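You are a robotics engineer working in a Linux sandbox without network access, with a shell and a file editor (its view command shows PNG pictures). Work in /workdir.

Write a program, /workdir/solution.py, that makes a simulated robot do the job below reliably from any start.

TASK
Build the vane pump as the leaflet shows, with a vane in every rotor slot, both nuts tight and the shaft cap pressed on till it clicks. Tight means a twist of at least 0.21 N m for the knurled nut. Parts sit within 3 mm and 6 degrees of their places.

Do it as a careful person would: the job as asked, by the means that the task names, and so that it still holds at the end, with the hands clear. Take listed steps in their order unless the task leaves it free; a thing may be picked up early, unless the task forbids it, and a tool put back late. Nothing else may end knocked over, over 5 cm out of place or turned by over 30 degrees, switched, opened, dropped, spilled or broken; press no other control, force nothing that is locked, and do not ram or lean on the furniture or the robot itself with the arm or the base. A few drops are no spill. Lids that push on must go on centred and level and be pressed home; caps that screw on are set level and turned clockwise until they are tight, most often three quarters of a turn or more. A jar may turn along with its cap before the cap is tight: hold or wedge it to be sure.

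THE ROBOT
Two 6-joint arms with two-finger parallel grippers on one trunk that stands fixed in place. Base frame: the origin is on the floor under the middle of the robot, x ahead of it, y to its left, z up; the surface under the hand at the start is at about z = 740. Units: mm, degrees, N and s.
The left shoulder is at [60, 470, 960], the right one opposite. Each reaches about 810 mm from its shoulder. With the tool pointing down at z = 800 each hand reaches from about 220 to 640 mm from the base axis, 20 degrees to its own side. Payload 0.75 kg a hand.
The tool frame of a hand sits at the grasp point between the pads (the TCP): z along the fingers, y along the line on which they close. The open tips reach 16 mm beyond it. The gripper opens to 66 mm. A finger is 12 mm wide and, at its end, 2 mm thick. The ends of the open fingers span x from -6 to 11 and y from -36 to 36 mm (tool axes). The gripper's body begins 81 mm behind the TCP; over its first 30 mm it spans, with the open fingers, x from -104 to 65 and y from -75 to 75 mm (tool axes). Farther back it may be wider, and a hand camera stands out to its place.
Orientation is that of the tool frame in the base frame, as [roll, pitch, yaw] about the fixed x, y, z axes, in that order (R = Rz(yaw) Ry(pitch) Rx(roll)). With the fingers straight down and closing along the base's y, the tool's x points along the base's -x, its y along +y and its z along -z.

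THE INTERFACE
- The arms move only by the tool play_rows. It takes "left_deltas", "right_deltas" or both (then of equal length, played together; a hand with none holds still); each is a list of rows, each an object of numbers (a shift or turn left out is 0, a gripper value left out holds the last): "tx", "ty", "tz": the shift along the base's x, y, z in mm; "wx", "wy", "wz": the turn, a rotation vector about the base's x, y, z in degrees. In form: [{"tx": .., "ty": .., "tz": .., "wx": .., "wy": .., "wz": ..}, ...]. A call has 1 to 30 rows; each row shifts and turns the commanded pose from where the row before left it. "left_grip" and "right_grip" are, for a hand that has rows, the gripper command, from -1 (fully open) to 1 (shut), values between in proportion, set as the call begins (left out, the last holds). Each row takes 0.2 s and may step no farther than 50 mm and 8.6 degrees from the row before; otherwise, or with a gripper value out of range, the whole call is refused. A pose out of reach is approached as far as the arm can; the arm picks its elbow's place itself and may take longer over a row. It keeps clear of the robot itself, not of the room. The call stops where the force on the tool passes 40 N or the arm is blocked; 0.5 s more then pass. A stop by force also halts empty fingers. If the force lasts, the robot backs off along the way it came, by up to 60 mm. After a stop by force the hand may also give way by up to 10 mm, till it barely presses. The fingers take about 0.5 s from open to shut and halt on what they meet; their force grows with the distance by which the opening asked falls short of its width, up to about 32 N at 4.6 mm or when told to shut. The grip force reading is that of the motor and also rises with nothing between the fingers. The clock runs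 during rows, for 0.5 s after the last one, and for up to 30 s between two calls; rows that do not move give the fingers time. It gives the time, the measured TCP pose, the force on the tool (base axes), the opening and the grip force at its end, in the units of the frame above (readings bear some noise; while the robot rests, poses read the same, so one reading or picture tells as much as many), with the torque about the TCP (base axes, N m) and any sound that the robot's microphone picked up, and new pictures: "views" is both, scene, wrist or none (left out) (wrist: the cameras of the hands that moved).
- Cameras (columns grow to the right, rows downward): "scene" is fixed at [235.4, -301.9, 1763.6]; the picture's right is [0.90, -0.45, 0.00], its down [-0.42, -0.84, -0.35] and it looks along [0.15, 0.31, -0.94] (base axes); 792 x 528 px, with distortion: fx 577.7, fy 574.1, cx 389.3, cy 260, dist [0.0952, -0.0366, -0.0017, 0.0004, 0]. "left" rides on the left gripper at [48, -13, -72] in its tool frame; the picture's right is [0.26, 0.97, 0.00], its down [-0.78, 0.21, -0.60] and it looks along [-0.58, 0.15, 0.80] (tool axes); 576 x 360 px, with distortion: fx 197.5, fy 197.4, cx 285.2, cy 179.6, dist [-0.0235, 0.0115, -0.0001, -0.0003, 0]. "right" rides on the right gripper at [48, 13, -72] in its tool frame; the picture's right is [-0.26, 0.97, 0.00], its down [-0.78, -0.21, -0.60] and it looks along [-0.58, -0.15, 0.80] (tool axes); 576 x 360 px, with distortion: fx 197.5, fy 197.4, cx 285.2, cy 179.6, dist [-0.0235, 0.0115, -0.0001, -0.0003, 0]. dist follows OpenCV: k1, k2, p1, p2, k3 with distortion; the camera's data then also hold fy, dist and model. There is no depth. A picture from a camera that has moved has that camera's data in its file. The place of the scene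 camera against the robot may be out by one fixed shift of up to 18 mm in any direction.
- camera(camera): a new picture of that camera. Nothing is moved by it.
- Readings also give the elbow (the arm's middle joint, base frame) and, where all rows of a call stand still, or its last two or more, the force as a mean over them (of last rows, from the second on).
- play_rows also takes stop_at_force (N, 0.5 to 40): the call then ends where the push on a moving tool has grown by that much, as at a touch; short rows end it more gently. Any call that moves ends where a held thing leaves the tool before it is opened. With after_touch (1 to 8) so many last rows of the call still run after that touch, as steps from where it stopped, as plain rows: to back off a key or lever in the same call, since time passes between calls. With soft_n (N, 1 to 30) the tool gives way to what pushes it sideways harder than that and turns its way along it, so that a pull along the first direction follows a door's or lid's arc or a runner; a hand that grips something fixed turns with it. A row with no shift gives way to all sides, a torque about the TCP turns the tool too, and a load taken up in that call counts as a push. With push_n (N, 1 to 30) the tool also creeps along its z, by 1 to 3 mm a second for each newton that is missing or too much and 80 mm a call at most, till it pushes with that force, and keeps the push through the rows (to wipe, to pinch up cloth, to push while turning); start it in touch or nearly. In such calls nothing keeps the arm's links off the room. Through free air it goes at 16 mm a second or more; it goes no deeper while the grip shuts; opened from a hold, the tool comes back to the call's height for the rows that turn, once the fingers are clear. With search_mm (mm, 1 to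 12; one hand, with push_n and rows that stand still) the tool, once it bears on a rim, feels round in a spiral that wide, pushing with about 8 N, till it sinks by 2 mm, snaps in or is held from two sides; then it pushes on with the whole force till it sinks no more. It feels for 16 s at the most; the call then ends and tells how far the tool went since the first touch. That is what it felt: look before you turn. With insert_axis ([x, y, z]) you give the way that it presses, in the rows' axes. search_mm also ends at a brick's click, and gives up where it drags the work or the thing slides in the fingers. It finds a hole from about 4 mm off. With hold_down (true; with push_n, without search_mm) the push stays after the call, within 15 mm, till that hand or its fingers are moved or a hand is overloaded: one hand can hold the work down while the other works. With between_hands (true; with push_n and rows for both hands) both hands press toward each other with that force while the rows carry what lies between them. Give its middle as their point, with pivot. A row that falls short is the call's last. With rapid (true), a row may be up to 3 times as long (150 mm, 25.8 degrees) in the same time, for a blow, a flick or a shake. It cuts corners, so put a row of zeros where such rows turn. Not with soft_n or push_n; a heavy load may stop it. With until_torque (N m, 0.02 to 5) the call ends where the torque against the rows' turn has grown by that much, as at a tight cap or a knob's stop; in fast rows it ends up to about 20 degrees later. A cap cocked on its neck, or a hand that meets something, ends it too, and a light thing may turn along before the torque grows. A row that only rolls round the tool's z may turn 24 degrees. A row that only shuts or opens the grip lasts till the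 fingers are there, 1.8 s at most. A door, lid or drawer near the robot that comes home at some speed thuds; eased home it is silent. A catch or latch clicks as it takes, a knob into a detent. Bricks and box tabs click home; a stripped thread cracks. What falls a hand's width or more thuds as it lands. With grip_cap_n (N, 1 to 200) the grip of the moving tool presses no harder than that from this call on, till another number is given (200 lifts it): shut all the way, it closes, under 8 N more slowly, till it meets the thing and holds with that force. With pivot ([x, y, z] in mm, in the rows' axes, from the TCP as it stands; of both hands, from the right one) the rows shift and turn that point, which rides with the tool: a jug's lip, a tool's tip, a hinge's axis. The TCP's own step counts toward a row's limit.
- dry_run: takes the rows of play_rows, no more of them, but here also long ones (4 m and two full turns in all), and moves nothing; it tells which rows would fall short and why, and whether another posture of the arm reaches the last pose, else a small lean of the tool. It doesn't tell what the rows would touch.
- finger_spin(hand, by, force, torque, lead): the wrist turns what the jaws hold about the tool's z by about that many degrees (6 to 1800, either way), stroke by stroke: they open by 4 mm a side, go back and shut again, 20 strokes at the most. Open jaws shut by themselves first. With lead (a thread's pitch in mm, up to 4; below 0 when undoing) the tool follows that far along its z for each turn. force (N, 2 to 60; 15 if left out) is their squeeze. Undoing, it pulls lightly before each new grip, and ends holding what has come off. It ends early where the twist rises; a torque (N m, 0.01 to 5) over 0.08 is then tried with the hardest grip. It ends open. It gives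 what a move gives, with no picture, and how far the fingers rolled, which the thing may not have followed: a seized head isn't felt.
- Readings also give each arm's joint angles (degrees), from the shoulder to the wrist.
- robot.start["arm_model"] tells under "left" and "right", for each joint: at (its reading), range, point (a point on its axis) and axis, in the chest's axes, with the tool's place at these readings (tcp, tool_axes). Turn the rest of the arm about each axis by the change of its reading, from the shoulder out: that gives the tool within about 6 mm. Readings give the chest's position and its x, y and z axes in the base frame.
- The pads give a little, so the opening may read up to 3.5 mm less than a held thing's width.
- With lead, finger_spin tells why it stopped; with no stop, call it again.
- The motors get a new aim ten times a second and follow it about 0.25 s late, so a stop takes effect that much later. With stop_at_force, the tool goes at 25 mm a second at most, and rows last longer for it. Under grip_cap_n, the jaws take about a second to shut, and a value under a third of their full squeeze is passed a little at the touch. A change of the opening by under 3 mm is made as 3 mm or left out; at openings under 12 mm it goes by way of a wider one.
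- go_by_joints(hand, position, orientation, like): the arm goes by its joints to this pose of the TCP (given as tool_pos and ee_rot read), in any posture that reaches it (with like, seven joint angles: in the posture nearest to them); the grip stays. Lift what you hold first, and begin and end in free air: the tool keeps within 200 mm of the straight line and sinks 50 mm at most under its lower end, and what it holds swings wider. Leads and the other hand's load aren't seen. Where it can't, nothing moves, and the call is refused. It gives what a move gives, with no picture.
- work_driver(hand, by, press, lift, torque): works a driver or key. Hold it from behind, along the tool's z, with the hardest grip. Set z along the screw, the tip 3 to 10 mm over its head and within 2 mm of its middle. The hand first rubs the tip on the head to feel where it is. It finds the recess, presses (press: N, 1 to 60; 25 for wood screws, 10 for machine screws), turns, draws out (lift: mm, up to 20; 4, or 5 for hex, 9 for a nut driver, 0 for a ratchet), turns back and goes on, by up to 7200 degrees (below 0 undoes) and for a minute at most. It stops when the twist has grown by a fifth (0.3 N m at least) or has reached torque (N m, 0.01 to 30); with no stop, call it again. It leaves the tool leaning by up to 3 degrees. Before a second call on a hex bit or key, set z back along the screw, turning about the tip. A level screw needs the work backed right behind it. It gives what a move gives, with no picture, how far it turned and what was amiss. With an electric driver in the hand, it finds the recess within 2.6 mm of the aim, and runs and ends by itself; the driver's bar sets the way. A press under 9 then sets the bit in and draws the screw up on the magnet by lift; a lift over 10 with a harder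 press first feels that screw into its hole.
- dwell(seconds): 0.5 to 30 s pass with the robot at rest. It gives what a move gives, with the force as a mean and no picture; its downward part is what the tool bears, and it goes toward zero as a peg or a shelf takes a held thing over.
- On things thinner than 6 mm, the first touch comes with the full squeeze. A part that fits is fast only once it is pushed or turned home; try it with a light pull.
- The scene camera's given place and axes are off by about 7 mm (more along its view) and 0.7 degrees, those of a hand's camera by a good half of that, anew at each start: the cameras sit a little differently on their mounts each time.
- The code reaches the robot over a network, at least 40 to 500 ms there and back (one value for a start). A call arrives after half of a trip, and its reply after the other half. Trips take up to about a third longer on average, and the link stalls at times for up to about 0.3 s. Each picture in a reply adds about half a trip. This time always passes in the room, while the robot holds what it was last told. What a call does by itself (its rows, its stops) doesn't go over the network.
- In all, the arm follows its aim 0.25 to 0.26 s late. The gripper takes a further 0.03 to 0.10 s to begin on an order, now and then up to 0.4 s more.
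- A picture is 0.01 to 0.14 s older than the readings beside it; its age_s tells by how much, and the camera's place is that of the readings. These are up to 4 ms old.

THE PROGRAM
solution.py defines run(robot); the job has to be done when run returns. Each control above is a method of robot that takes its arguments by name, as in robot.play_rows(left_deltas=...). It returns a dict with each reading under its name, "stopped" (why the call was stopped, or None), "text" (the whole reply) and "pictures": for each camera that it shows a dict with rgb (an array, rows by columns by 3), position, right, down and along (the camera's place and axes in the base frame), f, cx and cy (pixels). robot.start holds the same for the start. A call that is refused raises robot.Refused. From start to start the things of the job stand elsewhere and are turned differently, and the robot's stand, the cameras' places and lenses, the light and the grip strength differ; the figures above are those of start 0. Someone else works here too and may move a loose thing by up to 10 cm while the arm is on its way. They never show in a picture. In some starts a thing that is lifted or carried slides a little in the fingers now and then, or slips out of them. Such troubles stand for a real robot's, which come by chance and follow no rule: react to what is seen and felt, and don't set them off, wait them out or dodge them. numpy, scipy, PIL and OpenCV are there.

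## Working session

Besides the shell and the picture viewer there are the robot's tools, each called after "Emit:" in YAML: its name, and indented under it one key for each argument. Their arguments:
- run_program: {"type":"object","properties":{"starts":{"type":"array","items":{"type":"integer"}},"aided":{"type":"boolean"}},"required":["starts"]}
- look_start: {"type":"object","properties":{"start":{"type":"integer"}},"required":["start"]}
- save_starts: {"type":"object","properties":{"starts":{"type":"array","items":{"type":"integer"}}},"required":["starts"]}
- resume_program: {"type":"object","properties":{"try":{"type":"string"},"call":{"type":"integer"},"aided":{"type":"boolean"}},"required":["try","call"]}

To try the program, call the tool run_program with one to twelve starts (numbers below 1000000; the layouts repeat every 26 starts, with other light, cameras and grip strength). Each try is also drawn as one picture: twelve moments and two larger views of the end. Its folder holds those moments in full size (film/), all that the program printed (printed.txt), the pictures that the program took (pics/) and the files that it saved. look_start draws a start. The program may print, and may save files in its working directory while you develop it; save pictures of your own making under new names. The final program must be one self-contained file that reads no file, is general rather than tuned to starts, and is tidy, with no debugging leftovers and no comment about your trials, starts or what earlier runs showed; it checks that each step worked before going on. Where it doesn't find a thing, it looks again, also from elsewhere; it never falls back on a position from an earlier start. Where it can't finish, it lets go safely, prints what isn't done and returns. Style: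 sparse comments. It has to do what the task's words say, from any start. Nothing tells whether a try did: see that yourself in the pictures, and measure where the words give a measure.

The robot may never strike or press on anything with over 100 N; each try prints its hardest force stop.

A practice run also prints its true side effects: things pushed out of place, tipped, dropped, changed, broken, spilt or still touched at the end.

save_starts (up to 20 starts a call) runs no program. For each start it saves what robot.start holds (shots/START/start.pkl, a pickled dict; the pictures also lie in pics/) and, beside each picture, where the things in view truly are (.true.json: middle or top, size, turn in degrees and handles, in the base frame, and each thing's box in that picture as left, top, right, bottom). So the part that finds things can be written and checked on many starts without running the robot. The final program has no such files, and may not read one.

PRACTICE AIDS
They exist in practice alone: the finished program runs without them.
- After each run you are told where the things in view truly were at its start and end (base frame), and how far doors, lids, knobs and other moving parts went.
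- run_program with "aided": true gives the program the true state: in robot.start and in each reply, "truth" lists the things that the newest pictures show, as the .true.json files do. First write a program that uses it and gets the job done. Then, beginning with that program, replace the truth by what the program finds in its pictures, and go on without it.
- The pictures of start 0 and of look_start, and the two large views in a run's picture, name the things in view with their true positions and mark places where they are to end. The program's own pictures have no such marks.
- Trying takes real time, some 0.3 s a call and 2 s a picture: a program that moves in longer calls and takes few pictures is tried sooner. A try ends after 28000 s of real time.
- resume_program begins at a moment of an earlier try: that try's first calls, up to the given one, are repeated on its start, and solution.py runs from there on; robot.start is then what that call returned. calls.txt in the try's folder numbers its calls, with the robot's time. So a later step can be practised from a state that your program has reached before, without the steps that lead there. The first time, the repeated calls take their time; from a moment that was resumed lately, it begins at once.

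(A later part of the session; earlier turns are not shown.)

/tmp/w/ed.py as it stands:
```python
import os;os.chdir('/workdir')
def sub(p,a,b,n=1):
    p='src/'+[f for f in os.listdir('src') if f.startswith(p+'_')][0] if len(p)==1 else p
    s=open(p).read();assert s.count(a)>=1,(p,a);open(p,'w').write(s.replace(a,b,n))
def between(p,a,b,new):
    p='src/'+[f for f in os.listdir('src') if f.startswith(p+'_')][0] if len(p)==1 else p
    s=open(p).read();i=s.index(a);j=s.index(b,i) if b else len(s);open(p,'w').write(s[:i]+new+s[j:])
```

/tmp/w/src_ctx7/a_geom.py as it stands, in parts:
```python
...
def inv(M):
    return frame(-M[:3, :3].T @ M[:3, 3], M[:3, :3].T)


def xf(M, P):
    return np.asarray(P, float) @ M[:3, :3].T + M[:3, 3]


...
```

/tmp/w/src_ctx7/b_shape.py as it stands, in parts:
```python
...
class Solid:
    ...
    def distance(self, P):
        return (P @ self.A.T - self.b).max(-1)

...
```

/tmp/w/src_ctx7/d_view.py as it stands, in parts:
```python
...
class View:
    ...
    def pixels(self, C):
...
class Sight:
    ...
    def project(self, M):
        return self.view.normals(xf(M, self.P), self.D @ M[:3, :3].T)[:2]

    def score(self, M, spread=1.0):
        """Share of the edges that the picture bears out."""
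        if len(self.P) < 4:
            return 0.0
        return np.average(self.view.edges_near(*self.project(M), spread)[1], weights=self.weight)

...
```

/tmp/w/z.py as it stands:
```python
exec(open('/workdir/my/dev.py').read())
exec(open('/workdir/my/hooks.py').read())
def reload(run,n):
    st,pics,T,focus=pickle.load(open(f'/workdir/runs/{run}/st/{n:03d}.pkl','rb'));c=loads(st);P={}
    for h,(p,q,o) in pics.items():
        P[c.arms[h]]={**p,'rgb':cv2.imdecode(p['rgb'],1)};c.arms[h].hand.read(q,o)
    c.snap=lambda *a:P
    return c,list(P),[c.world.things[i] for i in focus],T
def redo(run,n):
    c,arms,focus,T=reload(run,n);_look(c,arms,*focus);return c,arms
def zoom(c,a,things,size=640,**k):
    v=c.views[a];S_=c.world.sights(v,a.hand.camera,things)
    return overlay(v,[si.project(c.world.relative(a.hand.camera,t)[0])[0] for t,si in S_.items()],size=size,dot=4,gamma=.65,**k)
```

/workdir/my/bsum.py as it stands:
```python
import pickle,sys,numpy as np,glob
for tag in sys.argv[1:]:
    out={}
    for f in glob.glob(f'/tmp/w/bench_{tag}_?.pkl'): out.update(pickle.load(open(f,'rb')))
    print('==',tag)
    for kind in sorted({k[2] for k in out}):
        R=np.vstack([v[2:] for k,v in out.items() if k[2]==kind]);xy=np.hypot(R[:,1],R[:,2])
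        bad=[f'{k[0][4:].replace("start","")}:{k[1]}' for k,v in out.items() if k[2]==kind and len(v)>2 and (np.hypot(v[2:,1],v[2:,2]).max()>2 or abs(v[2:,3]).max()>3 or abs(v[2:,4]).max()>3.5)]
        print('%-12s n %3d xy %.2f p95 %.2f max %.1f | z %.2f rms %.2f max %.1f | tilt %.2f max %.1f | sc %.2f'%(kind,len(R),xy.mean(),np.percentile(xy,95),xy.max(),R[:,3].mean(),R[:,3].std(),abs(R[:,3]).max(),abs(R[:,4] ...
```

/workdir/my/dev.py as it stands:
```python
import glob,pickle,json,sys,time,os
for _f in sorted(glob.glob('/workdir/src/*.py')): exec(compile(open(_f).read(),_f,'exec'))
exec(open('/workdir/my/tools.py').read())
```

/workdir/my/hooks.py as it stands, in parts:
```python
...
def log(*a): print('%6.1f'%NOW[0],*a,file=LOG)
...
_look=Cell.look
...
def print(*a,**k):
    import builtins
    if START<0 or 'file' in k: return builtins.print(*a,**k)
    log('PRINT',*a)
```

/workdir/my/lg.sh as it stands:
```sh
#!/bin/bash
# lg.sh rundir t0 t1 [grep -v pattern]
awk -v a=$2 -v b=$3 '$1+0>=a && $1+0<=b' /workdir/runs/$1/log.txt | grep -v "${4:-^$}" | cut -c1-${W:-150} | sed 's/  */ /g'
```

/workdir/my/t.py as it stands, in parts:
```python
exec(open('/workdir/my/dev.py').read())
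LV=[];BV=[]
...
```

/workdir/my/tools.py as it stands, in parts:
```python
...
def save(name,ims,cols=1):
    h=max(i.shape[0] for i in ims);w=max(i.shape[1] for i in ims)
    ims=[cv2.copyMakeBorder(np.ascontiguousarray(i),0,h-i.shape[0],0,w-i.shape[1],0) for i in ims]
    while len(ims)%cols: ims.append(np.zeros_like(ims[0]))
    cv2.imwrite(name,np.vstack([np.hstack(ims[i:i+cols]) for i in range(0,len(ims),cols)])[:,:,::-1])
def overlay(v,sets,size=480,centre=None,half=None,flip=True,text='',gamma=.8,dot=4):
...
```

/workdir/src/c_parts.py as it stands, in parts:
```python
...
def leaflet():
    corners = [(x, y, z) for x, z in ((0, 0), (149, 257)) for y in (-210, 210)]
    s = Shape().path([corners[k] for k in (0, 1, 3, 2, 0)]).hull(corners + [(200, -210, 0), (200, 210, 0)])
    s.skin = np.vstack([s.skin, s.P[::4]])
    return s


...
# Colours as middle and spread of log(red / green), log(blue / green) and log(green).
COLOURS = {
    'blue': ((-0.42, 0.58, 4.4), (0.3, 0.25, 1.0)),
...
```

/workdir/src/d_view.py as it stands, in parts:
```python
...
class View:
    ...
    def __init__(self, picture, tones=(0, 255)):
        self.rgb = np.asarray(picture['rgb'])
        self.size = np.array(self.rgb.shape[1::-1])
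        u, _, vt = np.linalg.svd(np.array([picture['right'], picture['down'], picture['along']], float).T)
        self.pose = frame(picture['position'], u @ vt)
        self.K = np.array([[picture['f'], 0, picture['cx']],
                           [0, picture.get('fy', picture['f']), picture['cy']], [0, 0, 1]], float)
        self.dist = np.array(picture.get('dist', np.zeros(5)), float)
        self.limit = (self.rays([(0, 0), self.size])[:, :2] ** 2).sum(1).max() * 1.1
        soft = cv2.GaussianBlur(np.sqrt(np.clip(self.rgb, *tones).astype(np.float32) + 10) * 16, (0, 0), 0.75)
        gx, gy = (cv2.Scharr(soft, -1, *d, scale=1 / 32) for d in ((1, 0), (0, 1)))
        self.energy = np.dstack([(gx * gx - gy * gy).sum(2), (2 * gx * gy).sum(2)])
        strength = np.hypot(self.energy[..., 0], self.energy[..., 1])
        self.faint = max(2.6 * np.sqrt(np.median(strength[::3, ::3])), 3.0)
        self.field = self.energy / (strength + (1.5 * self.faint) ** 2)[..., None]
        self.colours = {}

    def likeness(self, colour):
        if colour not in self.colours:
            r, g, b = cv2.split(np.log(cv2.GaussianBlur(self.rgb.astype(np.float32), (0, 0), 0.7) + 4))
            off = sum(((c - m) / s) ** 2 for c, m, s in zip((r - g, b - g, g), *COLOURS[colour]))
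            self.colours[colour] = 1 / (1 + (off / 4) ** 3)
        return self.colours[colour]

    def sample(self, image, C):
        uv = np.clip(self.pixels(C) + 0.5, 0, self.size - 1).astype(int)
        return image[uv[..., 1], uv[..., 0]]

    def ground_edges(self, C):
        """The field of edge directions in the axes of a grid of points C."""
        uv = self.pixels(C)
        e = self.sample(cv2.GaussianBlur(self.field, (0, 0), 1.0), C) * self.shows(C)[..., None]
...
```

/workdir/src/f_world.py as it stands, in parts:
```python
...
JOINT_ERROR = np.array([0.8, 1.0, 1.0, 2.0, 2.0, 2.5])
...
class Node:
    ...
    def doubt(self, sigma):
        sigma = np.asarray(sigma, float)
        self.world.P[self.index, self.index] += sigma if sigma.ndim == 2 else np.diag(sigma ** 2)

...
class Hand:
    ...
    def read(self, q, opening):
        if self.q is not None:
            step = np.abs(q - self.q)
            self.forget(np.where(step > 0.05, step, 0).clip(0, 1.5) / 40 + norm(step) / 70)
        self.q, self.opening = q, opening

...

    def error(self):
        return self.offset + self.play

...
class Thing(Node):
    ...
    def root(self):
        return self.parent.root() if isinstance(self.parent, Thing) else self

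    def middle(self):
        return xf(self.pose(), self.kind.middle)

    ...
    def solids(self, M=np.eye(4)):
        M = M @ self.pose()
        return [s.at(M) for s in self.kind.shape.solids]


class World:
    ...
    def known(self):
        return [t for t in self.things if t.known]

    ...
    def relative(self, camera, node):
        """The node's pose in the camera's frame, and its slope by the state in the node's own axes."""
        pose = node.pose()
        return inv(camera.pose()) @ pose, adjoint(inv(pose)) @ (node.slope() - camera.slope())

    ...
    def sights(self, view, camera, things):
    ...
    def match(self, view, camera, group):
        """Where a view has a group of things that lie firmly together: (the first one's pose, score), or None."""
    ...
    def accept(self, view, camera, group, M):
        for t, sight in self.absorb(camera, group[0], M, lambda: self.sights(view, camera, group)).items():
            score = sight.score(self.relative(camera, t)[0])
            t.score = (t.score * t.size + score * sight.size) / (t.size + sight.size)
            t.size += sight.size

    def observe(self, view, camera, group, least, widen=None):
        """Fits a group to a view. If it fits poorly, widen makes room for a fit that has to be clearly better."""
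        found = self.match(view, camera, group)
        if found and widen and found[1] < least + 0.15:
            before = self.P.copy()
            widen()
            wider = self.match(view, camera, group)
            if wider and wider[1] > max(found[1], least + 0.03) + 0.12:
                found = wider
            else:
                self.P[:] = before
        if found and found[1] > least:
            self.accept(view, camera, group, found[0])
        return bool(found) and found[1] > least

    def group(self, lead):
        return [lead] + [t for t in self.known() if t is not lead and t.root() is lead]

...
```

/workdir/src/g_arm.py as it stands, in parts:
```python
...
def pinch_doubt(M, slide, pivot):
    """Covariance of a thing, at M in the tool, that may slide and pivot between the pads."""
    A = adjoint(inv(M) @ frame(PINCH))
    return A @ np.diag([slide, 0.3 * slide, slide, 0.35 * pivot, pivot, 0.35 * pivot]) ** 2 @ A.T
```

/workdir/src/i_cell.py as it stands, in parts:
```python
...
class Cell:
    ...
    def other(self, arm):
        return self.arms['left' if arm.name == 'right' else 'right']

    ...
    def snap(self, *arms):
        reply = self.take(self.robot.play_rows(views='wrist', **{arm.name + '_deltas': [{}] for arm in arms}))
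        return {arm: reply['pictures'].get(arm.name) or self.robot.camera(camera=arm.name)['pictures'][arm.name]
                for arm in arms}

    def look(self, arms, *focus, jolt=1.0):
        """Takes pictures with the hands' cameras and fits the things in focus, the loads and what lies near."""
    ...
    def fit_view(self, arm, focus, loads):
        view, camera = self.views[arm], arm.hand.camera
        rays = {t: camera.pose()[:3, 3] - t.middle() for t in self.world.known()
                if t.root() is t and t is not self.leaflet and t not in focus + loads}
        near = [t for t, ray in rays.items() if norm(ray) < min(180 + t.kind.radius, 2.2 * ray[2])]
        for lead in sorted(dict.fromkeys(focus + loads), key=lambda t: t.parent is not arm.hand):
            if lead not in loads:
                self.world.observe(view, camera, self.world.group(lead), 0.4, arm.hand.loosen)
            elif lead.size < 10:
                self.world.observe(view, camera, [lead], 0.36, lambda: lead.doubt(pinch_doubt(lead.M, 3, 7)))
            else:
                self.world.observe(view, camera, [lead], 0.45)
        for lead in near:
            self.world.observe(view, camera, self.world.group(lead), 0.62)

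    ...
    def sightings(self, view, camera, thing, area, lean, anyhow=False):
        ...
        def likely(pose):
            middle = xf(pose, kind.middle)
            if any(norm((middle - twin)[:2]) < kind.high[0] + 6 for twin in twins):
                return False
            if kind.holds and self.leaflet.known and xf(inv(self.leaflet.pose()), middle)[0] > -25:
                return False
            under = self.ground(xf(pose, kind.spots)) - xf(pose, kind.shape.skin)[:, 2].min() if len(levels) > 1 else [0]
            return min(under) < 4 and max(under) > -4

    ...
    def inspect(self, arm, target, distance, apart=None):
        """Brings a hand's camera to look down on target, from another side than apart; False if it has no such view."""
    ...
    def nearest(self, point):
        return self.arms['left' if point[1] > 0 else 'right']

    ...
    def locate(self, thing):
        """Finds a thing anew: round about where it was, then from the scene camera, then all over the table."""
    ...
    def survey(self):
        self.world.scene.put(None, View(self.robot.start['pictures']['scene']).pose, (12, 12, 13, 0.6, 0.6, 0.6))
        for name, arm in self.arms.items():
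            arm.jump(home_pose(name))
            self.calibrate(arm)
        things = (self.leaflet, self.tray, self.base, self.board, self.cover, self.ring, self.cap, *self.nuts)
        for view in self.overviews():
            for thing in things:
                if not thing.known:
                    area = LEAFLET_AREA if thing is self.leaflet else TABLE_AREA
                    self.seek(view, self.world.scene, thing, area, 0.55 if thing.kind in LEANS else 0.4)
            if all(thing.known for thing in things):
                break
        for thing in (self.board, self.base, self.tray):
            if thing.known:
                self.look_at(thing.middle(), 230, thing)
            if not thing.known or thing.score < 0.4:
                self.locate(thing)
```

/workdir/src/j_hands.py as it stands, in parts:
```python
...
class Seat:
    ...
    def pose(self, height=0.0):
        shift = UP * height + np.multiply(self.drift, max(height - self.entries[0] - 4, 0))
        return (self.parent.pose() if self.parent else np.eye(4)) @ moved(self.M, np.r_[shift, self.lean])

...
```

View /workdir/my/a.png

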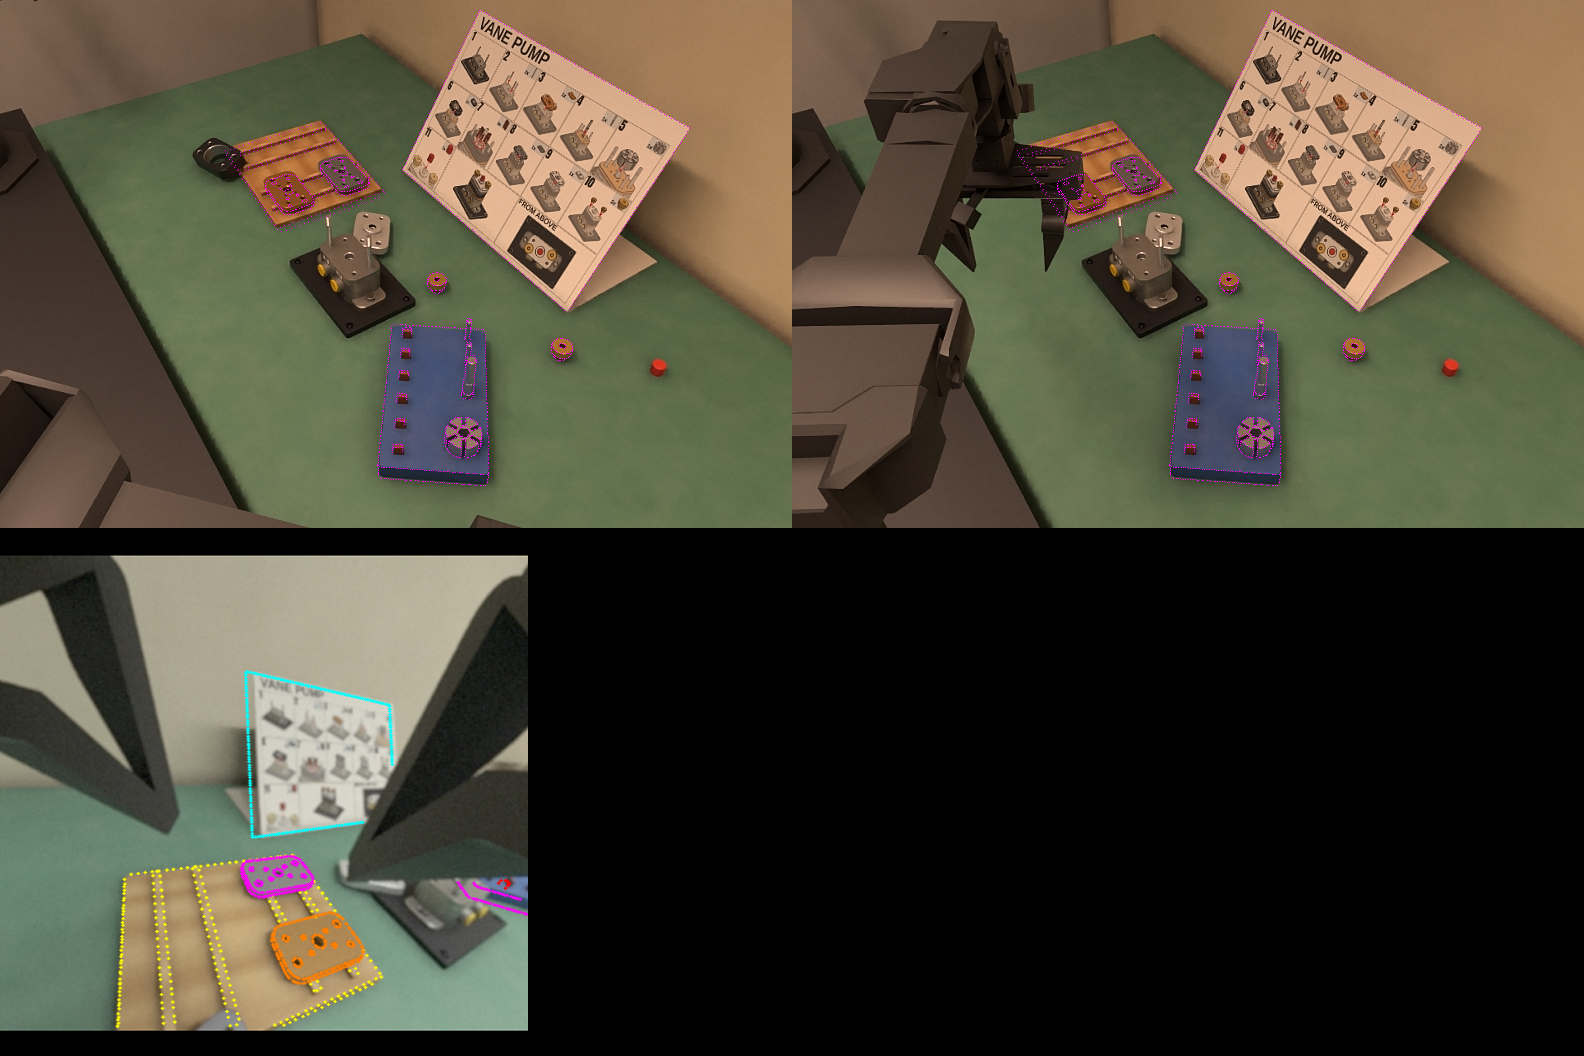

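```bash
cd /workdir && cat my/bench.sh; cat my/bench.py 2>/dev/null | head -60; cat my/ideal.py | head -30; ls my
```

```text
#!/bin/bash
# bench.sh tag kinds
cd /workdir; export OMP_NUM_THREADS=1 OPENBLAS_NUM_THREADS=1
python my/bench.py $1_0 $2 ${A:-030_start108 030_start111 030_start117 029_start30} &
python my/bench.py $1_1 $2 ${B:-030_start121 030_start28 030_start39 029_start123}; wait
python my/bsum.py $1
# bench.py tag kinds runs... : replays the looks of each carry with the present code, and compares the load with the truth
exec(open('/tmp/w/z.py').read())
import re
def log(*a): pass
exec(os.environ.get('X',''))
NAMES={'vane':'pump vane','rotor':'slotted rotor','shaft':'pump shaft','nut':'knurled nut','cap':'shaft cap','cover':'pump cover','bronze plate':'bronze wear plate','steel plate':'steel port plate'}
tag,kinds=sys.argv[1],sys.argv[2].split(',');out={}
for run in sys.argv[3:]:
    lines=open(f'/workdir/runs/{run}/log.txt').read().split('\n');eps=[];cur=None;contact=False
    for l in lines:
        if ' mv ' in l: contact=' c ' in l or 'c p' in l
        m=re.search(r'look (\d+) ',l)
        if m:
            if 'held' in l:
                if cur is None: cur=[];eps.append(cur)
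                cur.append((int(m[1]),3 if contact else 1,l))
            else: cur=None
        if 'PRINT' in l or ' grip ' in l: cur=None
    for ep in eps:
        if run=="030_start108" and ep[0][0]>100 or len(ep)<4 or not any(k in ep[0][2] for k in kinds): continue
        c=None;rows=[]
        for n,jolt,l in ep[:22]:
            c2,arms,focus,T=reload(run,n)
            if c is None: c=c2
            P={c.arms[a.name]:p for a,p in c2.snap().items()}
            for h in c.arms: c.arms[h].hand.read(c2.arms[h].hand.q,c2.arms[h].hand.opening)
            c.snap=lambda *a:P
            _look(c,list(P),*[c.world.things[c2.world.things.index(t)] for t in focus],jolt=jolt)
            load=[a.load for a in c.arms.values() if a.load][0]
            b=c.base.pose();B=flat(480+50*round((b[0,3]-480)/50),50*round(b[1,3]/50),802,-90)
            est=xf(B@inv(b),load.middle())
            ts=[t for t in T or [] if t['name']==NAMES.get(load.kind.name,load.kind.name)]
            if ts and focus and norm(est[:2]-B[:2,3])<60:
                t=min(ts,key=lambda t:norm(np.array(t['centre'])-est))
                if norm(t["centre"]-est)<9: rows.append((n,*(est-t['centre']),tilt_of(inv(b)@load.pose())-t['tilt'],load.score,load.size))
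        if rows: out[run,ep[0][0],load.kind.name]=np.array(rows)
pickle.dump(out,open(f'/tmp/w/bench_{tag}.pkl','wb'))
# a Cell with things at their true places (exec after dev.py and hooks.py)
def ideal(s,cls=None):
    st=pickle.load(open(f'/workdir/shots/{s}/start.pkl','rb'))
    class R: start=st
    c=(cls or Fitter)(R);T=truth(s)
    def of(n): return [t for t in T if t['name']==n]
    def put(t,d):
        t.put(None,flat(*d['centre'][:2],d['centre'][2]-t.kind.middle[2],d['yaw']),IN_PLACE)
    B=pickle.load(open('/workdir/my/bases.pkl','rb'))[s]
    c.base.put(None,flat(B[0],B[1],BODY_TOP,B[2]),IN_PLACE)
    sh=of('pump shaft')[0];M=flat(*sh['centre'][:2],TABLE,sh['yaw'])@flat(0,-39);c.tray.put(None,M,IN_PLACE)
    for t,(_,m) in zip(c.pins+[c.shaft,c.rotor]+c.vanes,TRAY_PLACES): t.put(c.tray,m,IN_PLACE)
    b=of('bronze wear plate')[0];M=flat(*b['centre'][:2],TABLE,b['yaw'])@flat(-65,52);c.board.put(None,M,IN_PLACE)
    for t,(_,m) in zip((c.bronze,c.steel),BOARD_PLACES): t.put(c.board,m,IN_PLACE)
    for t,n,k in ((c.ring,'cam ring',0),(c.cover,'pump cover',0),(c.cap,'shaft cap',0),(c.nuts[0],'knurled nut',0),(c.nuts[1],'knurled nut',1)):
        if len(of(n))>k: put(t,of(n)[k])
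    for t in (c.ring,c.cover):
        lean(t,[o for o in (c.base,c.board,c.tray,c.bronze,c.steel)])
    st=pickle.load(open('/workdir/my/leaf.pkl','rb')).get(s) if os.path.exists('/workdir/my/leaf.pkl') else None
    if st is not None: c.leaflet.put(None,st,IN_PLACE)
    return c
def lean(t,others):
    P=np.array([p for p in grid(np.linspace(-48,48,49),np.linspace(-29,29,30),[0]) if t.kind.shape.solids[0].distance(np.array([p[0],p[1],5.]))<.1])
    W=xf(t.M,P);h=np.full(len(P),TABLE)
    for s_ in [s_ for o in others for s_ in o.solids()]:
        for z in np.arange(741,768.,1):
            h=np.where(s_.distance(np.c_[W[:,:2],0*h+z])<=.01,np.maximum(h,z),h)
    a,b=np.meshgrid(np.arange(-25,25.1,.5),np.arange(-25,25.1,.5));a,b=a.ravel(),b.ravel()
    z=(h[None]-np.sin(a*DEG)[:,None]*P[:,1]+np.sin(b*DEG)[:,None]*P[:,0]).max(1)+.002*(abs(a)+abs(b));i=z.argmin()
    t.M=flat(*t.M[:2,3],z[i],yaw_of(t.M))@frame(R=rx(a[i])@ry(b[i]))
__pycache__
a.png
arm0.py
basepos.py
bases.pkl
baseviews.pkl
baseviews2.pkl
bench.py
bench.sh
bshow.py
bsum.py
build.sh
crop.py
dev.py
fing.pkl
fing.py
hooks.py
ideal.py
kin.py
lg.sh
m0.png
m12.png
m18.png
m24.png
m6.png
mo.py
mont.py
sum.sh
t.py
tab.py
tools.py
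trayviews.pkl
vis0.py
x1.py
x10.py
x2.py
x3.py
x4.py
x5.py
x6.py
x7.py
x8.py
x9.py
x_cal.py
x_noise.py
zm.py
```

```bash
cd /workdir && cat > /tmp/w/t4.py <<'E'
exec(open('/workdir/my/dev.py').read())
rows=[]
for f in sorted(glob.glob('/workdir/runs/0[23]*/pics/000_scene.png'))+sorted(glob.glob('/workdir/shots/*/pics/000_scene.png')):
    s=f.split('/')[3].split('start')[-1]
    if any(r[0]==s for r in rows): continue
    row=[s]
    for cam in('scene','left','right'):
        im=cv2.GaussianBlur(cv2.imread(f.replace('scene',cam))[:,:,::-1].astype(np.float32),(0,0),1.5)
        r,g,b=cv2.split(np.log(im+4));a,c=r-g,b-g
        m=(a+c<-0.33)&(a<-0.03)&(c<-0.0)&(c>-.7)&(g>3.7)
        tb=[np.median(x[m]) for x in(a,c,g)]
        w=(g>np.percentile(g,98.5))&(im.max(2)<250)
        row+=[tb,[np.median(x[w]) for x in(a,c,g)] if w.any() else [0,0,0],m.mean()]
    rows.append(row)
for k,cam in enumerate(('scene','left','right')):
    T=np.array([r[1+3*k] for r in rows]);W=np.array([r[2+3*k] for r in rows])
    print(cam,len(T),'table',T.mean(0),T.std(0),T.min(0),T.max(0),'\n  white',W.mean(0),W.std(0),'diff',(T-W).mean(0),(T-W).std(0),'share',min(r[3+3*k] for r in rows))
for r in rows:
    if r[0] in('159','160','157','156'): print(r[0],*[np.array(x) for x in r[1:]])
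E
python /tmp/w/t4.py
```

```text
scene 61 table [-0.3  -0.23  4.8 ] [0.04 0.04 0.1 ] [-0.39 -0.35  4.47] [-0.13 -0.14  5.03] 
  white [ 0.04 -0.09  5.34] [0.03 0.03 0.09] diff [-0.35 -0.14 -0.54] [0.01 0.01 0.04] share 0.10066096571778389
left 61 table [-0.28 -0.22  4.87] [0.04 0.03 0.11] [-0.37 -0.3   4.65] [-0.14 -0.14  5.12] 
  white [ 0.03 -0.08  4.69] [0.03 0.04 1.82] diff [-0.32 -0.15  0.18] [0.04 0.04 1.89] share 0.32621527777777776
right 61 table [-0.27 -0.22  4.92] [0.05 0.04 0.1 ] [-0.51 -0.3   4.7 ] [-0.18 -0.07  5.22] 
  white [ 0.04 -0.1   5.17] [0.04 0.05 0.96] diff [-0.32 -0.12 -0.25] [0.03 0.03 0.99] share 0.1658082561728395
156 [-0.34 -0.23  4.82] [ 0.   -0.1   5.38] 0.35542929292929293 [-0.25 -0.25  4.89] [ 0.07 -0.11  5.45] 0.40186149691358025 [-0.23 -0.25  4.94] [ 0.06 -0.13  5.37] 0.4029176311728395
157 [-0.28 -0.27  4.8 ] [ 0.07 -0.13  5.34] 0.3601306626874809 [-0.29 -0.22  4.89] [ 0.03 -0.09  5.44] 0.39108314043209874 [-0.28 -0.23  4.94] [ 0.03 -0.1   5.4 ] 0.40824652777777776
159 [-0.13 -0.35  4.72] [ 0.22 -0.21  5.23] 0.36320114018977656 [-0.32 -0.21  4.78] [ 0.02 -0.09  5.31] 0.4265721450617284 [-0.31 -0.21  4.82] [ 0.03 -0.09  5.25] 0.35801986882716047
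160 [-0.31 -0.27  4.76] [ 0.03 -0.11  5.36] 0.24516232399755128 [-0.27 -0.24  4.91] [ 0.04 -0.1   5.48] 0.40554591049382716 [-0.27 -0.27  5.  ] [ 0.09 -0.23  5.44] 0.24454571759259258
```

```bash
cd /workdir && cat my/bsum.py; export A="036_start156 036_start157 036_start159 034_start137" B="036_start158 036_start160 036_start161 034_start140"; time my/bench.sh old pin:,shaft:,vane:,nut:,cap:
```

```text
import pickle,sys,numpy as np,glob
for tag in sys.argv[1:]:
    out={}
    for f in glob.glob(f'/tmp/w/bench_{tag}_?.pkl'): out.update(pickle.load(open(f,'rb')))
    print('==',tag)
    for kind in sorted({k[2] for k in out}):
        R=np.vstack([v[2:] for k,v in out.items() if k[2]==kind]);xy=np.hypot(R[:,1],R[:,2])
        bad=[f'{k[0][4:].replace("start","")}:{k[1]}' for k,v in out.items() if k[2]==kind and len(v)>2 and (np.hypot(v[2:,1],v[2:,2]).max()>2 or abs(v[2:,3]).max()>3 or abs(v[2:,4]).max()>3.5)]
        print('%-12s n %3d xy %.2f p95 %.2f max %.1f | z %.2f rms %.2f max %.1f | tilt %.2f max %.1f | sc %.2f'%(kind,len(R),xy.mean(),np.percentile(xy,95),xy.max(),R[:,3].mean(),R[:,3].std(),abs(R[:,3]).max(),abs(R[:,4]).mean(),abs(R[:,4]).max(),R[:,5].mean()),*bad[:9])
== old
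cap          n  17 xy 2.30 p95 2.77 max 2.9 | z 1.00 rms 0.36 max 1.6 | tilt 1.87 max 2.6 | sc 0.78 158:422
dowel pin    n 138 xy 1.45 p95 4.38 max 5.3 | z -1.15 rms 1.62 max 6.6 | tilt 17.90 max 177.6 | sc 0.66 160:26 140:7 159:10 159:154
nut          n  87 xy 1.13 p95 1.98 max 2.6 | z -0.71 rms 0.55 max 1.9 | tilt 2.05 max 3.9 | sc 0.71 158:386 157:281
shaft        n  68 xy 0.65 p95 1.73 max 2.6 | z -0.36 rms 0.44 max 1.2 | tilt 0.89 max 3.5 | sc 0.64 137:63
vane         n 258 xy 1.01 p95 3.38 max 4.5 | z -0.05 rms 0.90 max 6.5 | tilt 1.36 max 10.7 | sc 0.67 158:227 160:199 140:143 156:175 137:171 137:204
real	1m14.744s
user	2m8.094s
sys	0m1.519s
```

```bash
cd /workdir && cp -r src /tmp/w/src_ctx8 && cat > /tmp/w/e1.py <<'E'
exec(open('/tmp/w/ed.py').read())
sub('d','''        self.colours = {}

    def likeness(self, colour):
        if colour not in self.colours:
            r, g, b = cv2.split(np.log(cv2.GaussianBlur(self.rgb.astype(np.float32), (0, 0), 0.7) + 4))
            off = sum(((c - m) / s) ** 2 for c, m, s in zip((r - g, b - g, g), *COLOURS[colour]))
''','''        self.colours = {}

    @functools.cached_property
    def tints(self):
        """Each pixel's colour, less the camera's cast as it shows on the green table."""
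        r, g, b = cv2.split(np.log(cv2.GaussianBlur(self.rgb.astype(np.float32), (0, 0), 0.7) + 4))
        r, b = r - g, b - g
        table = (r + b < -0.3) & (np.abs(r - b) < 0.55) & (g > 3.7)
        if table.mean() > 0.06:
            r, b = r - np.median(r[table]) + TABLE_TINT[0], b - np.median(b[table]) + TABLE_TINT[1]
        return r, b, g

    def likeness(self, colour):
        if colour not in self.colours:
            off = sum(((c - m) / s) ** 2 for c, m, s in zip(self.tints, *COLOURS[colour]))
''')
sub('c','''COLOURS = {''','''TABLE_TINT = (-0.29, -0.23)
COLOURS = {''')
sub('f','''    def error(self):''','''    def unlearn(self):
        self.world.P[self.index, self.index] += np.diag(JOINT_ERROR) ** 2

    def error(self):''')
between('f','''    def observe(self''','''    def group(self''','''    def observe(self, view, camera, group, least, *wideners):
        """Fits a group to a view. If it fits poorly, each widener makes room for a fit that has to be clearly better."""
        found = self.match(view, camera, group)
        for widen in wideners:
            if found and found[1] < least + 0.15:
                before = self.P.copy()
                widen()
                wider = self.match(view, camera, group)
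                if wider and wider[1] > max(found[1], least + 0.03) + 0.12:
                    found = wider
                else:
                    self.P[:] = before
        if found and found[1] > least:
            self.accept(view, camera, group, found[0])
        return bool(found) and found[1] > least

''')
between('i','''            if lead not in loads:''','''        for lead in near:''','''            if lead in loads:
                wideners = [lambda: lead.doubt(pinch_doubt(lead.M, 3, 7))]
            else:
                wideners = [arm.hand.loosen] + [arm.hand.unlearn] * (lead is self.base)
            least = 0.4 if lead not in loads else 0.36 if lead.size < 10 else 0.45
            self.world.observe(view, camera, self.world.group(lead), least, *wideners)
''')
sub('i','''            if kind.holds and self.leaflet.known and xf(inv(self.leaflet.pose()), middle)[0] > -25:
                return False
''','''            if kind.holds and self.leaflet.known and self.leaflet.solids()[0].distance(middle) < 12:
                return False
''')
sub('i',"(12, 12, 13, 0.6, 0.6, 0.6)","(16, 16, 20, 0.7, 0.7, 0.7)")
sub('i','''                self.locate(thing)


''','''                self.locate(thing)
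        arm = self.other(self.nearest(self.base.middle()))
        if self.inspect(arm, self.base.middle(), 200):
            self.look([arm], self.base)


''')
E
python /tmp/w/e1.py; export A="036_start156 036_start157 036_start159 034_start137" B="036_start158 036_start160 036_start161 034_start140"; my/bench.sh new pin:,shaft:,vane:,nut:,cap:; tail -12 src/i_cell.py
```

```text
== new
cap          n  17 xy 1.13 p95 2.31 max 2.6 | z -0.25 rms 1.05 max 3.1 | tilt 4.49 max 5.7 | sc 0.76 158:422
dowel pin    n 138 xy 1.47 p95 4.51 max 5.3 | z -1.10 rms 1.70 max 6.6 | tilt 17.71 max 177.6 | sc 0.66 159:10 159:154 160:26 140:7
nut          n  87 xy 1.13 p95 1.98 max 2.6 | z -0.69 rms 0.54 max 1.9 | tilt 2.06 max 3.9 | sc 0.70 157:281 158:386
shaft        n  68 xy 0.66 p95 1.74 max 2.5 | z -0.26 rms 0.51 max 1.3 | tilt 0.85 max 3.6 | sc 0.65 137:63
vane         n 258 xy 0.96 p95 3.10 max 4.5 | z 0.06 rms 0.89 max 6.5 | tilt 1.34 max 10.7 | sc 0.67 156:175 137:171 137:204 158:227
            if all(thing.known for thing in things):
                break
        for thing in (self.board, self.base, self.tray):
            if thing.known:
                self.look_at(thing.middle(), 230, thing)
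            if not thing.known or thing.score < 0.4:
                self.locate(thing)
        arm = self.other(self.nearest(self.base.middle()))
        if self.inspect(arm, self.base.middle(), 200):
            self.look([arm], self.base)
```

```bash
cd /workdir && cat > /tmp/w/e1.py <<'E'
exec(open('/tmp/w/ed.py').read())
sub('i','''            if kind.holds and self.leaflet.known and self.leaflet.solids()[0].distance(middle) < 12:
                return False
''','''            x, y, _ = xf(inv(self.leaflet.pose()), middle)
            if kind.holds and self.leaflet.known and abs(y) < 212 and x > (-25 if kind.colour == 'metal' else 0):
                return False
''')
E
python /tmp/w/e1.py; cat > my/bshow.py <<'E'
import pickle,sys,numpy as np,glob
out={}
for f in glob.glob(f'/tmp/w/bench_{sys.argv[1]}_?.pkl'): out.update(pickle.load(open(f,'rb')))
for a in sys.argv[2:]:
    s,n=a.split(':')
    for k,v in out.items():
        if k[0].endswith('start'+s) and k[1]==int(n):
            print(a,k[2],' | '.join('%d %.0f,%.0f,%.0f t%.0f %.2f/%d'%tuple(r) for r in v[:13]))
E
python my/bshow.py new 159:10 160:26 140:7 156:175 137:171 137:204 158:227 158:422 137:63
```

```text
159:10 dowel pin 12 1,2,-1 t-2 0.64/44 | 13 1,2,-1 t-2 0.59/45 | 14 1,2,-1 t-1 0.59/45 | 15 1,2,-1 t-1 0.58/46 | 16 1,3,-1 t-1 0.62/45 | 17 1,3,-1 t-2 0.56/39 | 18 2,3,-2 t-3 0.53/46 | 19 2,3,-1 t-4 0.59/46 | 20 2,4,-1 t-4 0.59/40 | 21 2,4,-1 t-4 0.60/38 | 22 2,4,-1 t-6 0.52/45 | 23 2,4,-1 t-6 0.61/45 | 24 2,4,-0 t-6 0.58/45
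160:26 dowel pin 28 1,1,-2 t-0 0.80/27 | 29 1,2,-1 t0 0.72/51 | 30 1,1,-2 t0 0.69/52 | 31 1,2,-2 t0 0.72/52 | 32 1,2,-3 t0 0.72/51 | 33 1,2,-2 t0 0.70/52 | 34 2,2,-3 t1 0.74/43 | 35 2,2,-3 t-1 0.72/43 | 36 2,2,-3 t-2 0.68/39 | 37 3,2,-3 t-1 0.73/41 | 38 2,1,-3 t-1 0.72/55 | 39 2,1,-3 t-1 0.73/56 | 40 2,1,-3 t-1 0.73/55
140:7 dowel pin 9 -1,0,-2 t-6 0.61/34 | 10 -0,0,1 t-1 0.65/61 | 11 -1,-1,1 t-0 0.61/61 | 12 -0,-1,1 t-1 0.53/61 | 13 -0,-0,1 t-1 0.49/61 | 14 -1,4,-4 t1 0.74/47 | 15 -0,5,-3 t1 0.72/43
156:175 vane 177 2,-2,-2 t0 0.87/28 | 178 2,-3,-1 t0 0.87/28 | 179 2,-3,-1 t-0 0.88/28 | 180 2,-3,-1 t0 0.86/28 | 181 2,-2,-1 t-1 0.85/28 | 182 2,-2,-1 t-1 0.82/25 | 183 1,-3,-1 t-0 0.89/21 | 184 2,-2,-1 t-1 0.91/15
137:171 vane 173 -0,-0,-1 t-2 0.67/19 | 174 0,0,-1 t-2 0.77/32 | 175 0,0,0 t-3 0.77/19 | 176 0,0,-1 t-4 0.84/11 | 177 0,0,-1 t-4 0.78/28 | 178 1,-0,-0 t-4 0.89/9 | 179 0,-0,-0 t-4 0.87/7
137:204 vane 206 0,1,-4 t-1 0.70/23 | 207 0,0,-2 t-2 0.71/36 | 208 0,1,-0 t-2 0.78/23 | 209 1,1,3 t5 0.58/21 | 210 -1,2,6 t11 0.58/13 | 211 -0,1,5 t9 0.67/10
158:227 vane 229 0,3,-1 t-1 0.82/31 | 230 1,3,-2 t-1 0.85/30 | 231 0,3,-1 t0 0.80/23 | 232 1,3,-0 t-1 0.67/25 | 233 1,3,-1 t-1 0.76/29 | 234 1,3,-1 t-1 0.83/21 | 235 1,2,-1 t-1 0.79/22 | 236 0,2,-0 t-1 0.88/22 | 237 1,3,-1 t-1 0.82/29 | 238 1,3,-1 t-2 0.92/30 | 239 1,3,-0 t-2 0.91/29 | 240 1,3,-0 t-2 0.84/20 | 241 1,3,-0 t-3 0.80/23
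158:422 cap 424 -2,0,1 t-2 0.77/47 | 425 -3,-0,1 t-2 0.75/47 | 426 -3,-0,1 t-2 0.79/47 | 427 -2,-1,1 t-1 0.79/47 | 428 -1,-0,-2 t-2 0.77/60 | 429 -1,0,-1 t5 0.76/55 | 430 -1,0,-1 t5 0.77/54 | 431 -1,-0,-1 t5 0.75/56 | 432 -1,-0,-0 t5 0.75/55 | 433 -1,-0,-1 t6 0.75/55 | 434 -1,0,-1 t5 0.78/56 | 435 -1,0,-1 t5 0.77/57 | 436 -1,-1,-1 t5 0.75/56
137:63 shaft 65 -1,0,-1 t-2 0.57/81 | 66 0,2,0 t-0 0.66/144 | 67 -0,0,0 t-0 0.62/142 | 68 0,0,0 t-0 0.59/143 | 69 -0,0,1 t-0 0.57/143 | 70 0,1,-0 t1 0.59/143 | 71 0,1,0 t0 0.61/143 | 72 0,1,-0 t0 0.59/129 | 73 -0,1,-0 t-1 0.59/123 | 74 -2,-0,-1 t-4 0.59/106 | 75 -2,-1,-1 t0 0.56/102 | 76 1,0,-1 t-0 0.60/101 | 77 1,-0,-1 t0 0.57/100
```

```bash
cd /workdir && cat > my/zz.py <<'E'
# zz.py half run:first:show ... : replays a carry from look first with the present code and shows both cameras at look show
exec(open('/tmp/w/z.py').read())
def log(*a): pass
exec(os.environ.get('X',''))
half=int(sys.argv[1]);ims=[]
for a in sys.argv[2:]:
    run,first,show=a.split(':');run=glob.glob(f'/workdir/runs/*_start{run}')[-1].split('/')[-1] if '_' not in run else run;c=None
    for n in range(int(first),int(show)+1):
        c2,arms,focus,T=reload(run,n);c=c or c2
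        P={c.arms[a.name]:p for a,p in c2.snap().items()}
        for h in c.arms: c.arms[h].hand.read(c2.arms[h].hand.q,c2.arms[h].hand.opening)
        c.snap=lambda *a:P
        _look(c,list(P),*[c.world.things[c2.world.things.index(t)] for t in focus])
    t=[x.load for x in c.arms.values() if x.load][0]
    for arm in P:
        v=c.views[arm];cam=arm.hand.camera;S_=c.world.sights(v,cam,[t]+[x for x in c.world.known() if x.root() is c.base])
        im=overlay(v,[si.project(c.world.relative(cam,x)[0])[0] for x,si in S_.items()],size=380,centre=v.pixels(xf(inv(cam.pose()),t.middle())),half=half,dot=3,gamma=.7,
          text=a+arm.name[0]+(' %.2f/%d'%(S_[t].score(c.world.relative(cam,t)[0]),S_[t].size) if t in S_ else ' unseen'));ims.append(im)
save('/workdir/my/a.png',ims,4)
E
rm -f my/a.png; python my/zz.py 45 156:175:179 158:227:231 159:10:24 160:26:33
```

```text
(no output)
```

View /workdir/my/a.png

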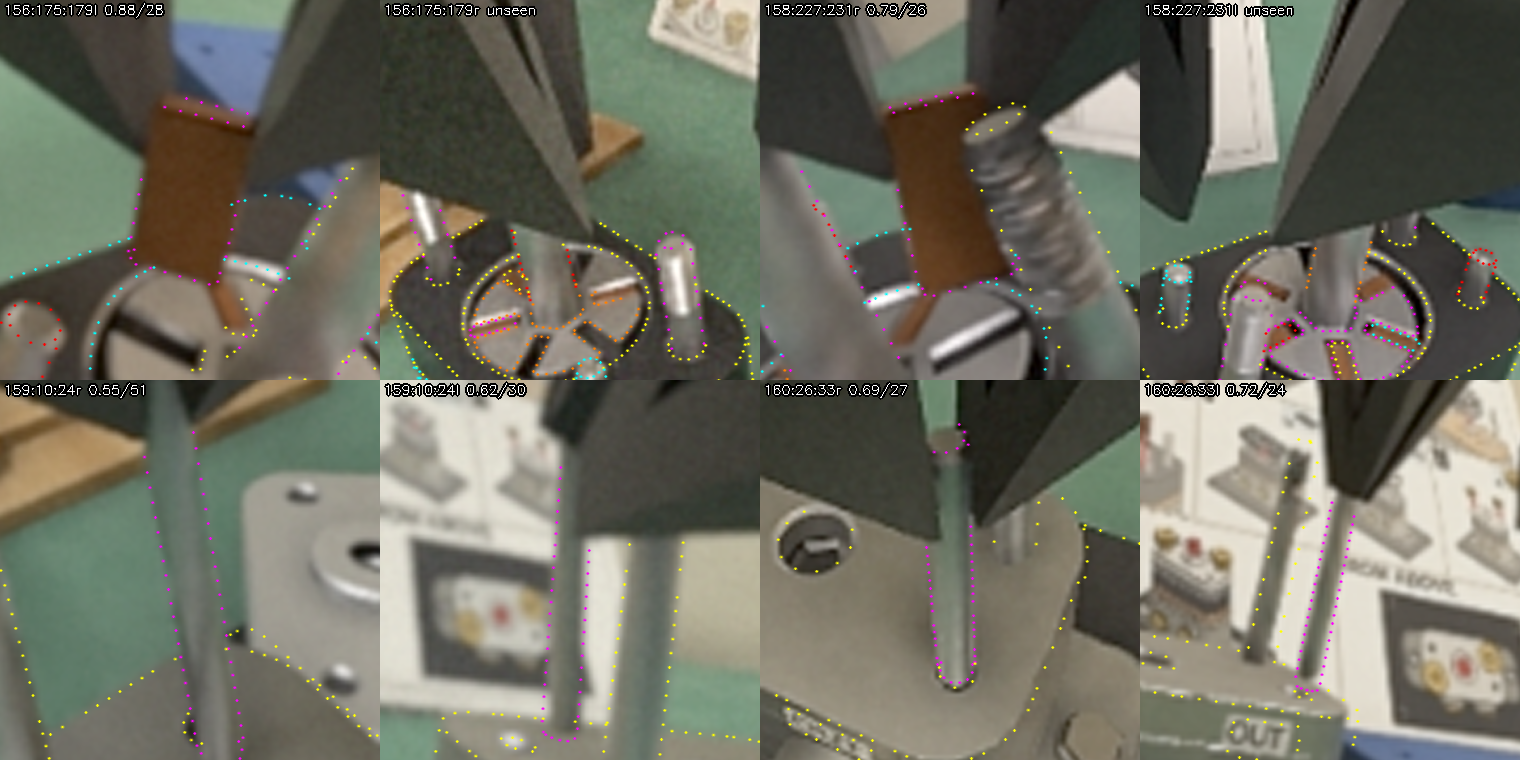

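```bash
cd /workdir && my/lg.sh 036_start159 311 870 ' mv \|  off ' | sed 's/held.*inB/inB/; s/[lr]\[[^]]*\] //g' | cut -c1-110 | awk '!/inB/ || (++n%6==1)' | head -90; my/lg.sh 036_start158 112 150 | cut -c1-120
```

```text
 311.6 look 59 body:0.62/389 pin:0.56/60 inB [-34.8 13.4 -0.4 39.4]
 315.5 PRINT fitting dowel pin 1: the dowel pin does not go in
 343.3 look 65 tray:0.72/212 pin:0.62/61 inB [201.2 66.6 -35.1 53.2]
 365.6 look 71 tray:0.72/213 pin:0.61/65 inB [203.4 65.7 -37.4 53.1]
 387.9 look 77 tray:0.72/207 pin:0.65/61 inB [201.3 69.3 -42 52.7]
 410.8 look 83 tray:0.67/206 pin:0.69/61 inB [199.9 70.2 -47.7 51.6]
 432.7 look 89 tray:0.70/197 pin:0.61/70 inB [198.9 72.1 -42.3 51.4]
 453.8 look 95 tray:0.71/187 pin:0.67/81 inB [200.8 68.8 -37.9 52.6]
 475.9 look 101 tray:0.72/196 pin:0.72/76 inB [204 66 -38.1 52.9]
 495.7 look 107 tray:0.71/192 pin:0.73/76 inB [202.1 65.9 -33.8 53.1]
 518.1 look 113 tray:0.76/158 pin:0.74/76 inB [201.7 68.1 -27.9 52.8]
 540.8 look 119 tray:0.70/208 pin:0.52/56 inB [199.8 65.9 -43.8 52.8]
 564.0 look 125 tray:0.70/225 pin:0.55/43 inB [199.7 68.9 -52.7 53]
 567.1 grip r 13 -> 12.8 [0.4 -0.4 -0.5]
 570.1 look 126 tray:0.75/164 pin:0.11/78
 570.1 seated [0.1 0 0.3 -0.1 0.3 0] 0.11 TRUE [544 -212 769] yaw -5 tilt 90
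 570.1 PRINT fitting dowel pin 1: the dowel pin is not on its seat
 574.2 look 127 tray:0.76/117
 574.2 in [0.40]
 580.2 look 128 tray:0.75/112
 580.2 in [0.09]
 582.6 look 129 tray:0.77/113
 582.6 in [0.11 0.07]
 588.0 look 130 tray:0.72/197
 588.0 in [0.55 0.64]
 591.1 look 131 
 591.1 try [546 -202 771] 0.68
 595.0 look 132 
 600.9 look 133 
 600.9 fits 16/0.51/t90/2 13/0.57/t91/-3 1/0.17/t22/-4 0/0.00/t80/-13 0/0.00/t2/-38
 605.6 look 134 pin:0.49/37
 605.6 direct inf detour inf
 605.6 relay 3.0
 636.4 look 135 pin:0.73/38
 640.6 look 136 pin:0.75/60
 650.6 look 137 pin:0.77/59
 657.4 look 138 pin:0.77/58
 666.6 look 139 pin:0.75/60
 672.6 look 140 pin:0.77/59
 682.6 look 141 pin:0.78/59
 689.6 grip r 18 -> 18.0 [0 -0.1 -0.1]
 689.6 PRINT fitting dowel pin 1: the fingers missed the dowel pin
 693.7 look 142 
 693.7 try [551 -182 792] 0.62
 698.1 look 143 
 706.2 look 144 
 706.2 fits 6/0.41/t59/-11 1/0.33/t20/19 0/0.18/t34/-13 0/0.00/t90/-4 0/0.00/t92/-8
 706.2 try [515 -281 768] 0.59
 714.2 look 145 
 723.5 look 146 
 723.5 fits 12/0.50/t90/2 10/0.44/t88/2 10/0.44/t91/2 9/0.38/t99/-5 4/0.34/t75/-14
 723.5 try [560 -221 773] 0.44
 727.6 look 147 
 735.3 look 148 
 735.3 fits 17/0.61/t85/-1 16/0.54/t85/-1 0/0.00/t95/-12 -3/0.20/t15/-23 -5/0.20/t30/-14
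 740.1 look 149 pin:0.57/37
 740.1 direct 3.1 detour inf
 746.2 look 150 pin:0.76/35
 751.4 look 151 pin:0.77/27
 755.1 look 152 pin:0.72/32
 759.0 look 153 pin:0.71/30
 765.0 grip r 0 -> 4.5 [0.3 -0.1 -1]
 803.0 look 159 body:0.65/269 pin:0.75/19 inB [-32.8 14.4 3.6 179.8]
 824.2 look 165 body:0.66/268 pin:0.82/18 inB [-33.9 14.7 -1.3 179.8]
 846.3 grip r 13 -> 13.2 [0.5 0.1 0.4]
 849.2 look 171 body:0.67/279 pin:0.23/46
 849.2 seated [-0.1 0 -0.1 0 -0.1 0] 0.23 TRUE [491 146 743] yaw 114 tilt 90
 849.2 PRINT fitting dowel pin 1: the dowel pin is not on its seat
 852.3 grip r 21.2 -> 21.2 [0.1 -0.9 -1.6]
 859.2 look 172 body:0.64/226
 859.2 in [0.25 0.25]
 859.2 PRINT fitting dowel pin 1: the left hand finds no clear way
 863.3 look 173 body:0.63/223
 863.3 in [0.21]
 863.3 PRINT fitting dowel pin 1: the left hand finds no clear way
 863.3 FAILED fitting dowel pin 1 Traceback (most recent call last):
 863.3 === checkpoint s00 call 467 cpu 88
 112.0 mv r 6 [645 -141 851] miss [-2.6 -0.7 -8.3] 0.7 Fz -6
 112.8 look 11 r[0.1 0.3 0.8] pin:0.66/52 held [38.6 0 47.7] t0.4 inB [233.9 178.8 -20.2 -33.1]
 117.2 mv l 17 [300 400 1000] miss [2.3 0.8 -0.2] 0.3 Fz 0
 120.2 mv r 12 [482 121 891] miss [-1 1 3.4] 0.1 Fz 1
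 121.0 look 12 r[-3.5 3.1 -1.9] body:0.66/163 pin:0.70/52 held [38.5 0.1 47.6] t0.5 inB [-29 0.3 25.9 30.4]
 127.5 mv l 25 [467 206 873] miss [1.2 1 1.1] 0.2 Fz 4
 128.2 look 13 r[0 0 0.3] l[-3.4 0.6 1.8] body:0.69/395 pin:0.68/83 held [38.4 0 47.3] t0.9 inB [-28.6 0.1 25.5 30.5]
 128.2 PRINT fitting dowel pin 1: the right hand cannot reach where it has to go
 131.7 mv r 12 c [477 125 948] miss [-0.5 -1.8 2.3] 0.1 Fz -1
 134.9 mv r 11 [645 -137 862] miss [0.7 -3 -6.3] 0.8 Fz -4
 136.7 mv r 1 [645 -137 855] miss [0.1 -2.6 -0.6] 0.5 Fz 1
 137.4 look 14 r[1.9 0.2 3.9] tray:0.79/59 pin:0.81/53 held [38.2 0.1 47.5] t0.7 inB [240.5 174.6 -5.5 -33.2]
 138.4 look 15 r[0.1 -0.1 0] l[0.5 -0.1 0.4] tray:0.82/136 pin:0.84/63 held [38.2 0.1 47.6] t0.6 inB [242.5 171 -6 -33.5
 139.8 mv r 3 [643 -138 838] miss [2 -2.1 4.4] 0.6 Fz 3
 140.6 look 16 r[-0.7 0.9 1] l[-0.2 0.1 0.1] tray:0.82/175 pin:0.73/63 held [38.4 0.2 47.6] t0.4 inB [241.8 169.4 -21.4 
 142.2 mv r 4 [643 -138 831] miss [0.4 -1.5 1.2] 0.5 Fz 3
 143.0 look 17 r[-0.1 -0.1 0.2] l[-0.1 0.1 0.1] tray:0.85/183 pin:0.68/63 held [38.3 0.2 47.8] t0.3 inB [242.5 168.6 -32
 144.2 mv r 1 [642 -139 830] miss [0.2 -0.9 0.4] 0.4 Fz 2
 145.1 mv r 1 [643 -139 830] miss [-0.3 0.5 -0.9] 0.5 Fz 2
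 145.9 look 18 r[-0.2 0 -0.3] l[0 0.1 0.1] tray:0.86/186 pin:0.67/63 held [38.4 0.1 47.8] t0.7 inB [240.2 167.8 -34.8 -3
 147.1 mv r 1 [642 -139 829] miss [-0.5 -0.1 -0.6] 0.6 Fz 1
 147.9 mv r 1 [642 -138 829] miss [-0.1 0.3 0] 0.2 Fz 1
 148.8 look 19 r[0.3 0.2 0.1] l[-0.1 0 0] tray:0.87/181 pin:0.65/63 held [38.4 0 47.8] t0.2 inB [240.9 168.9 -34.6 -32.6
```

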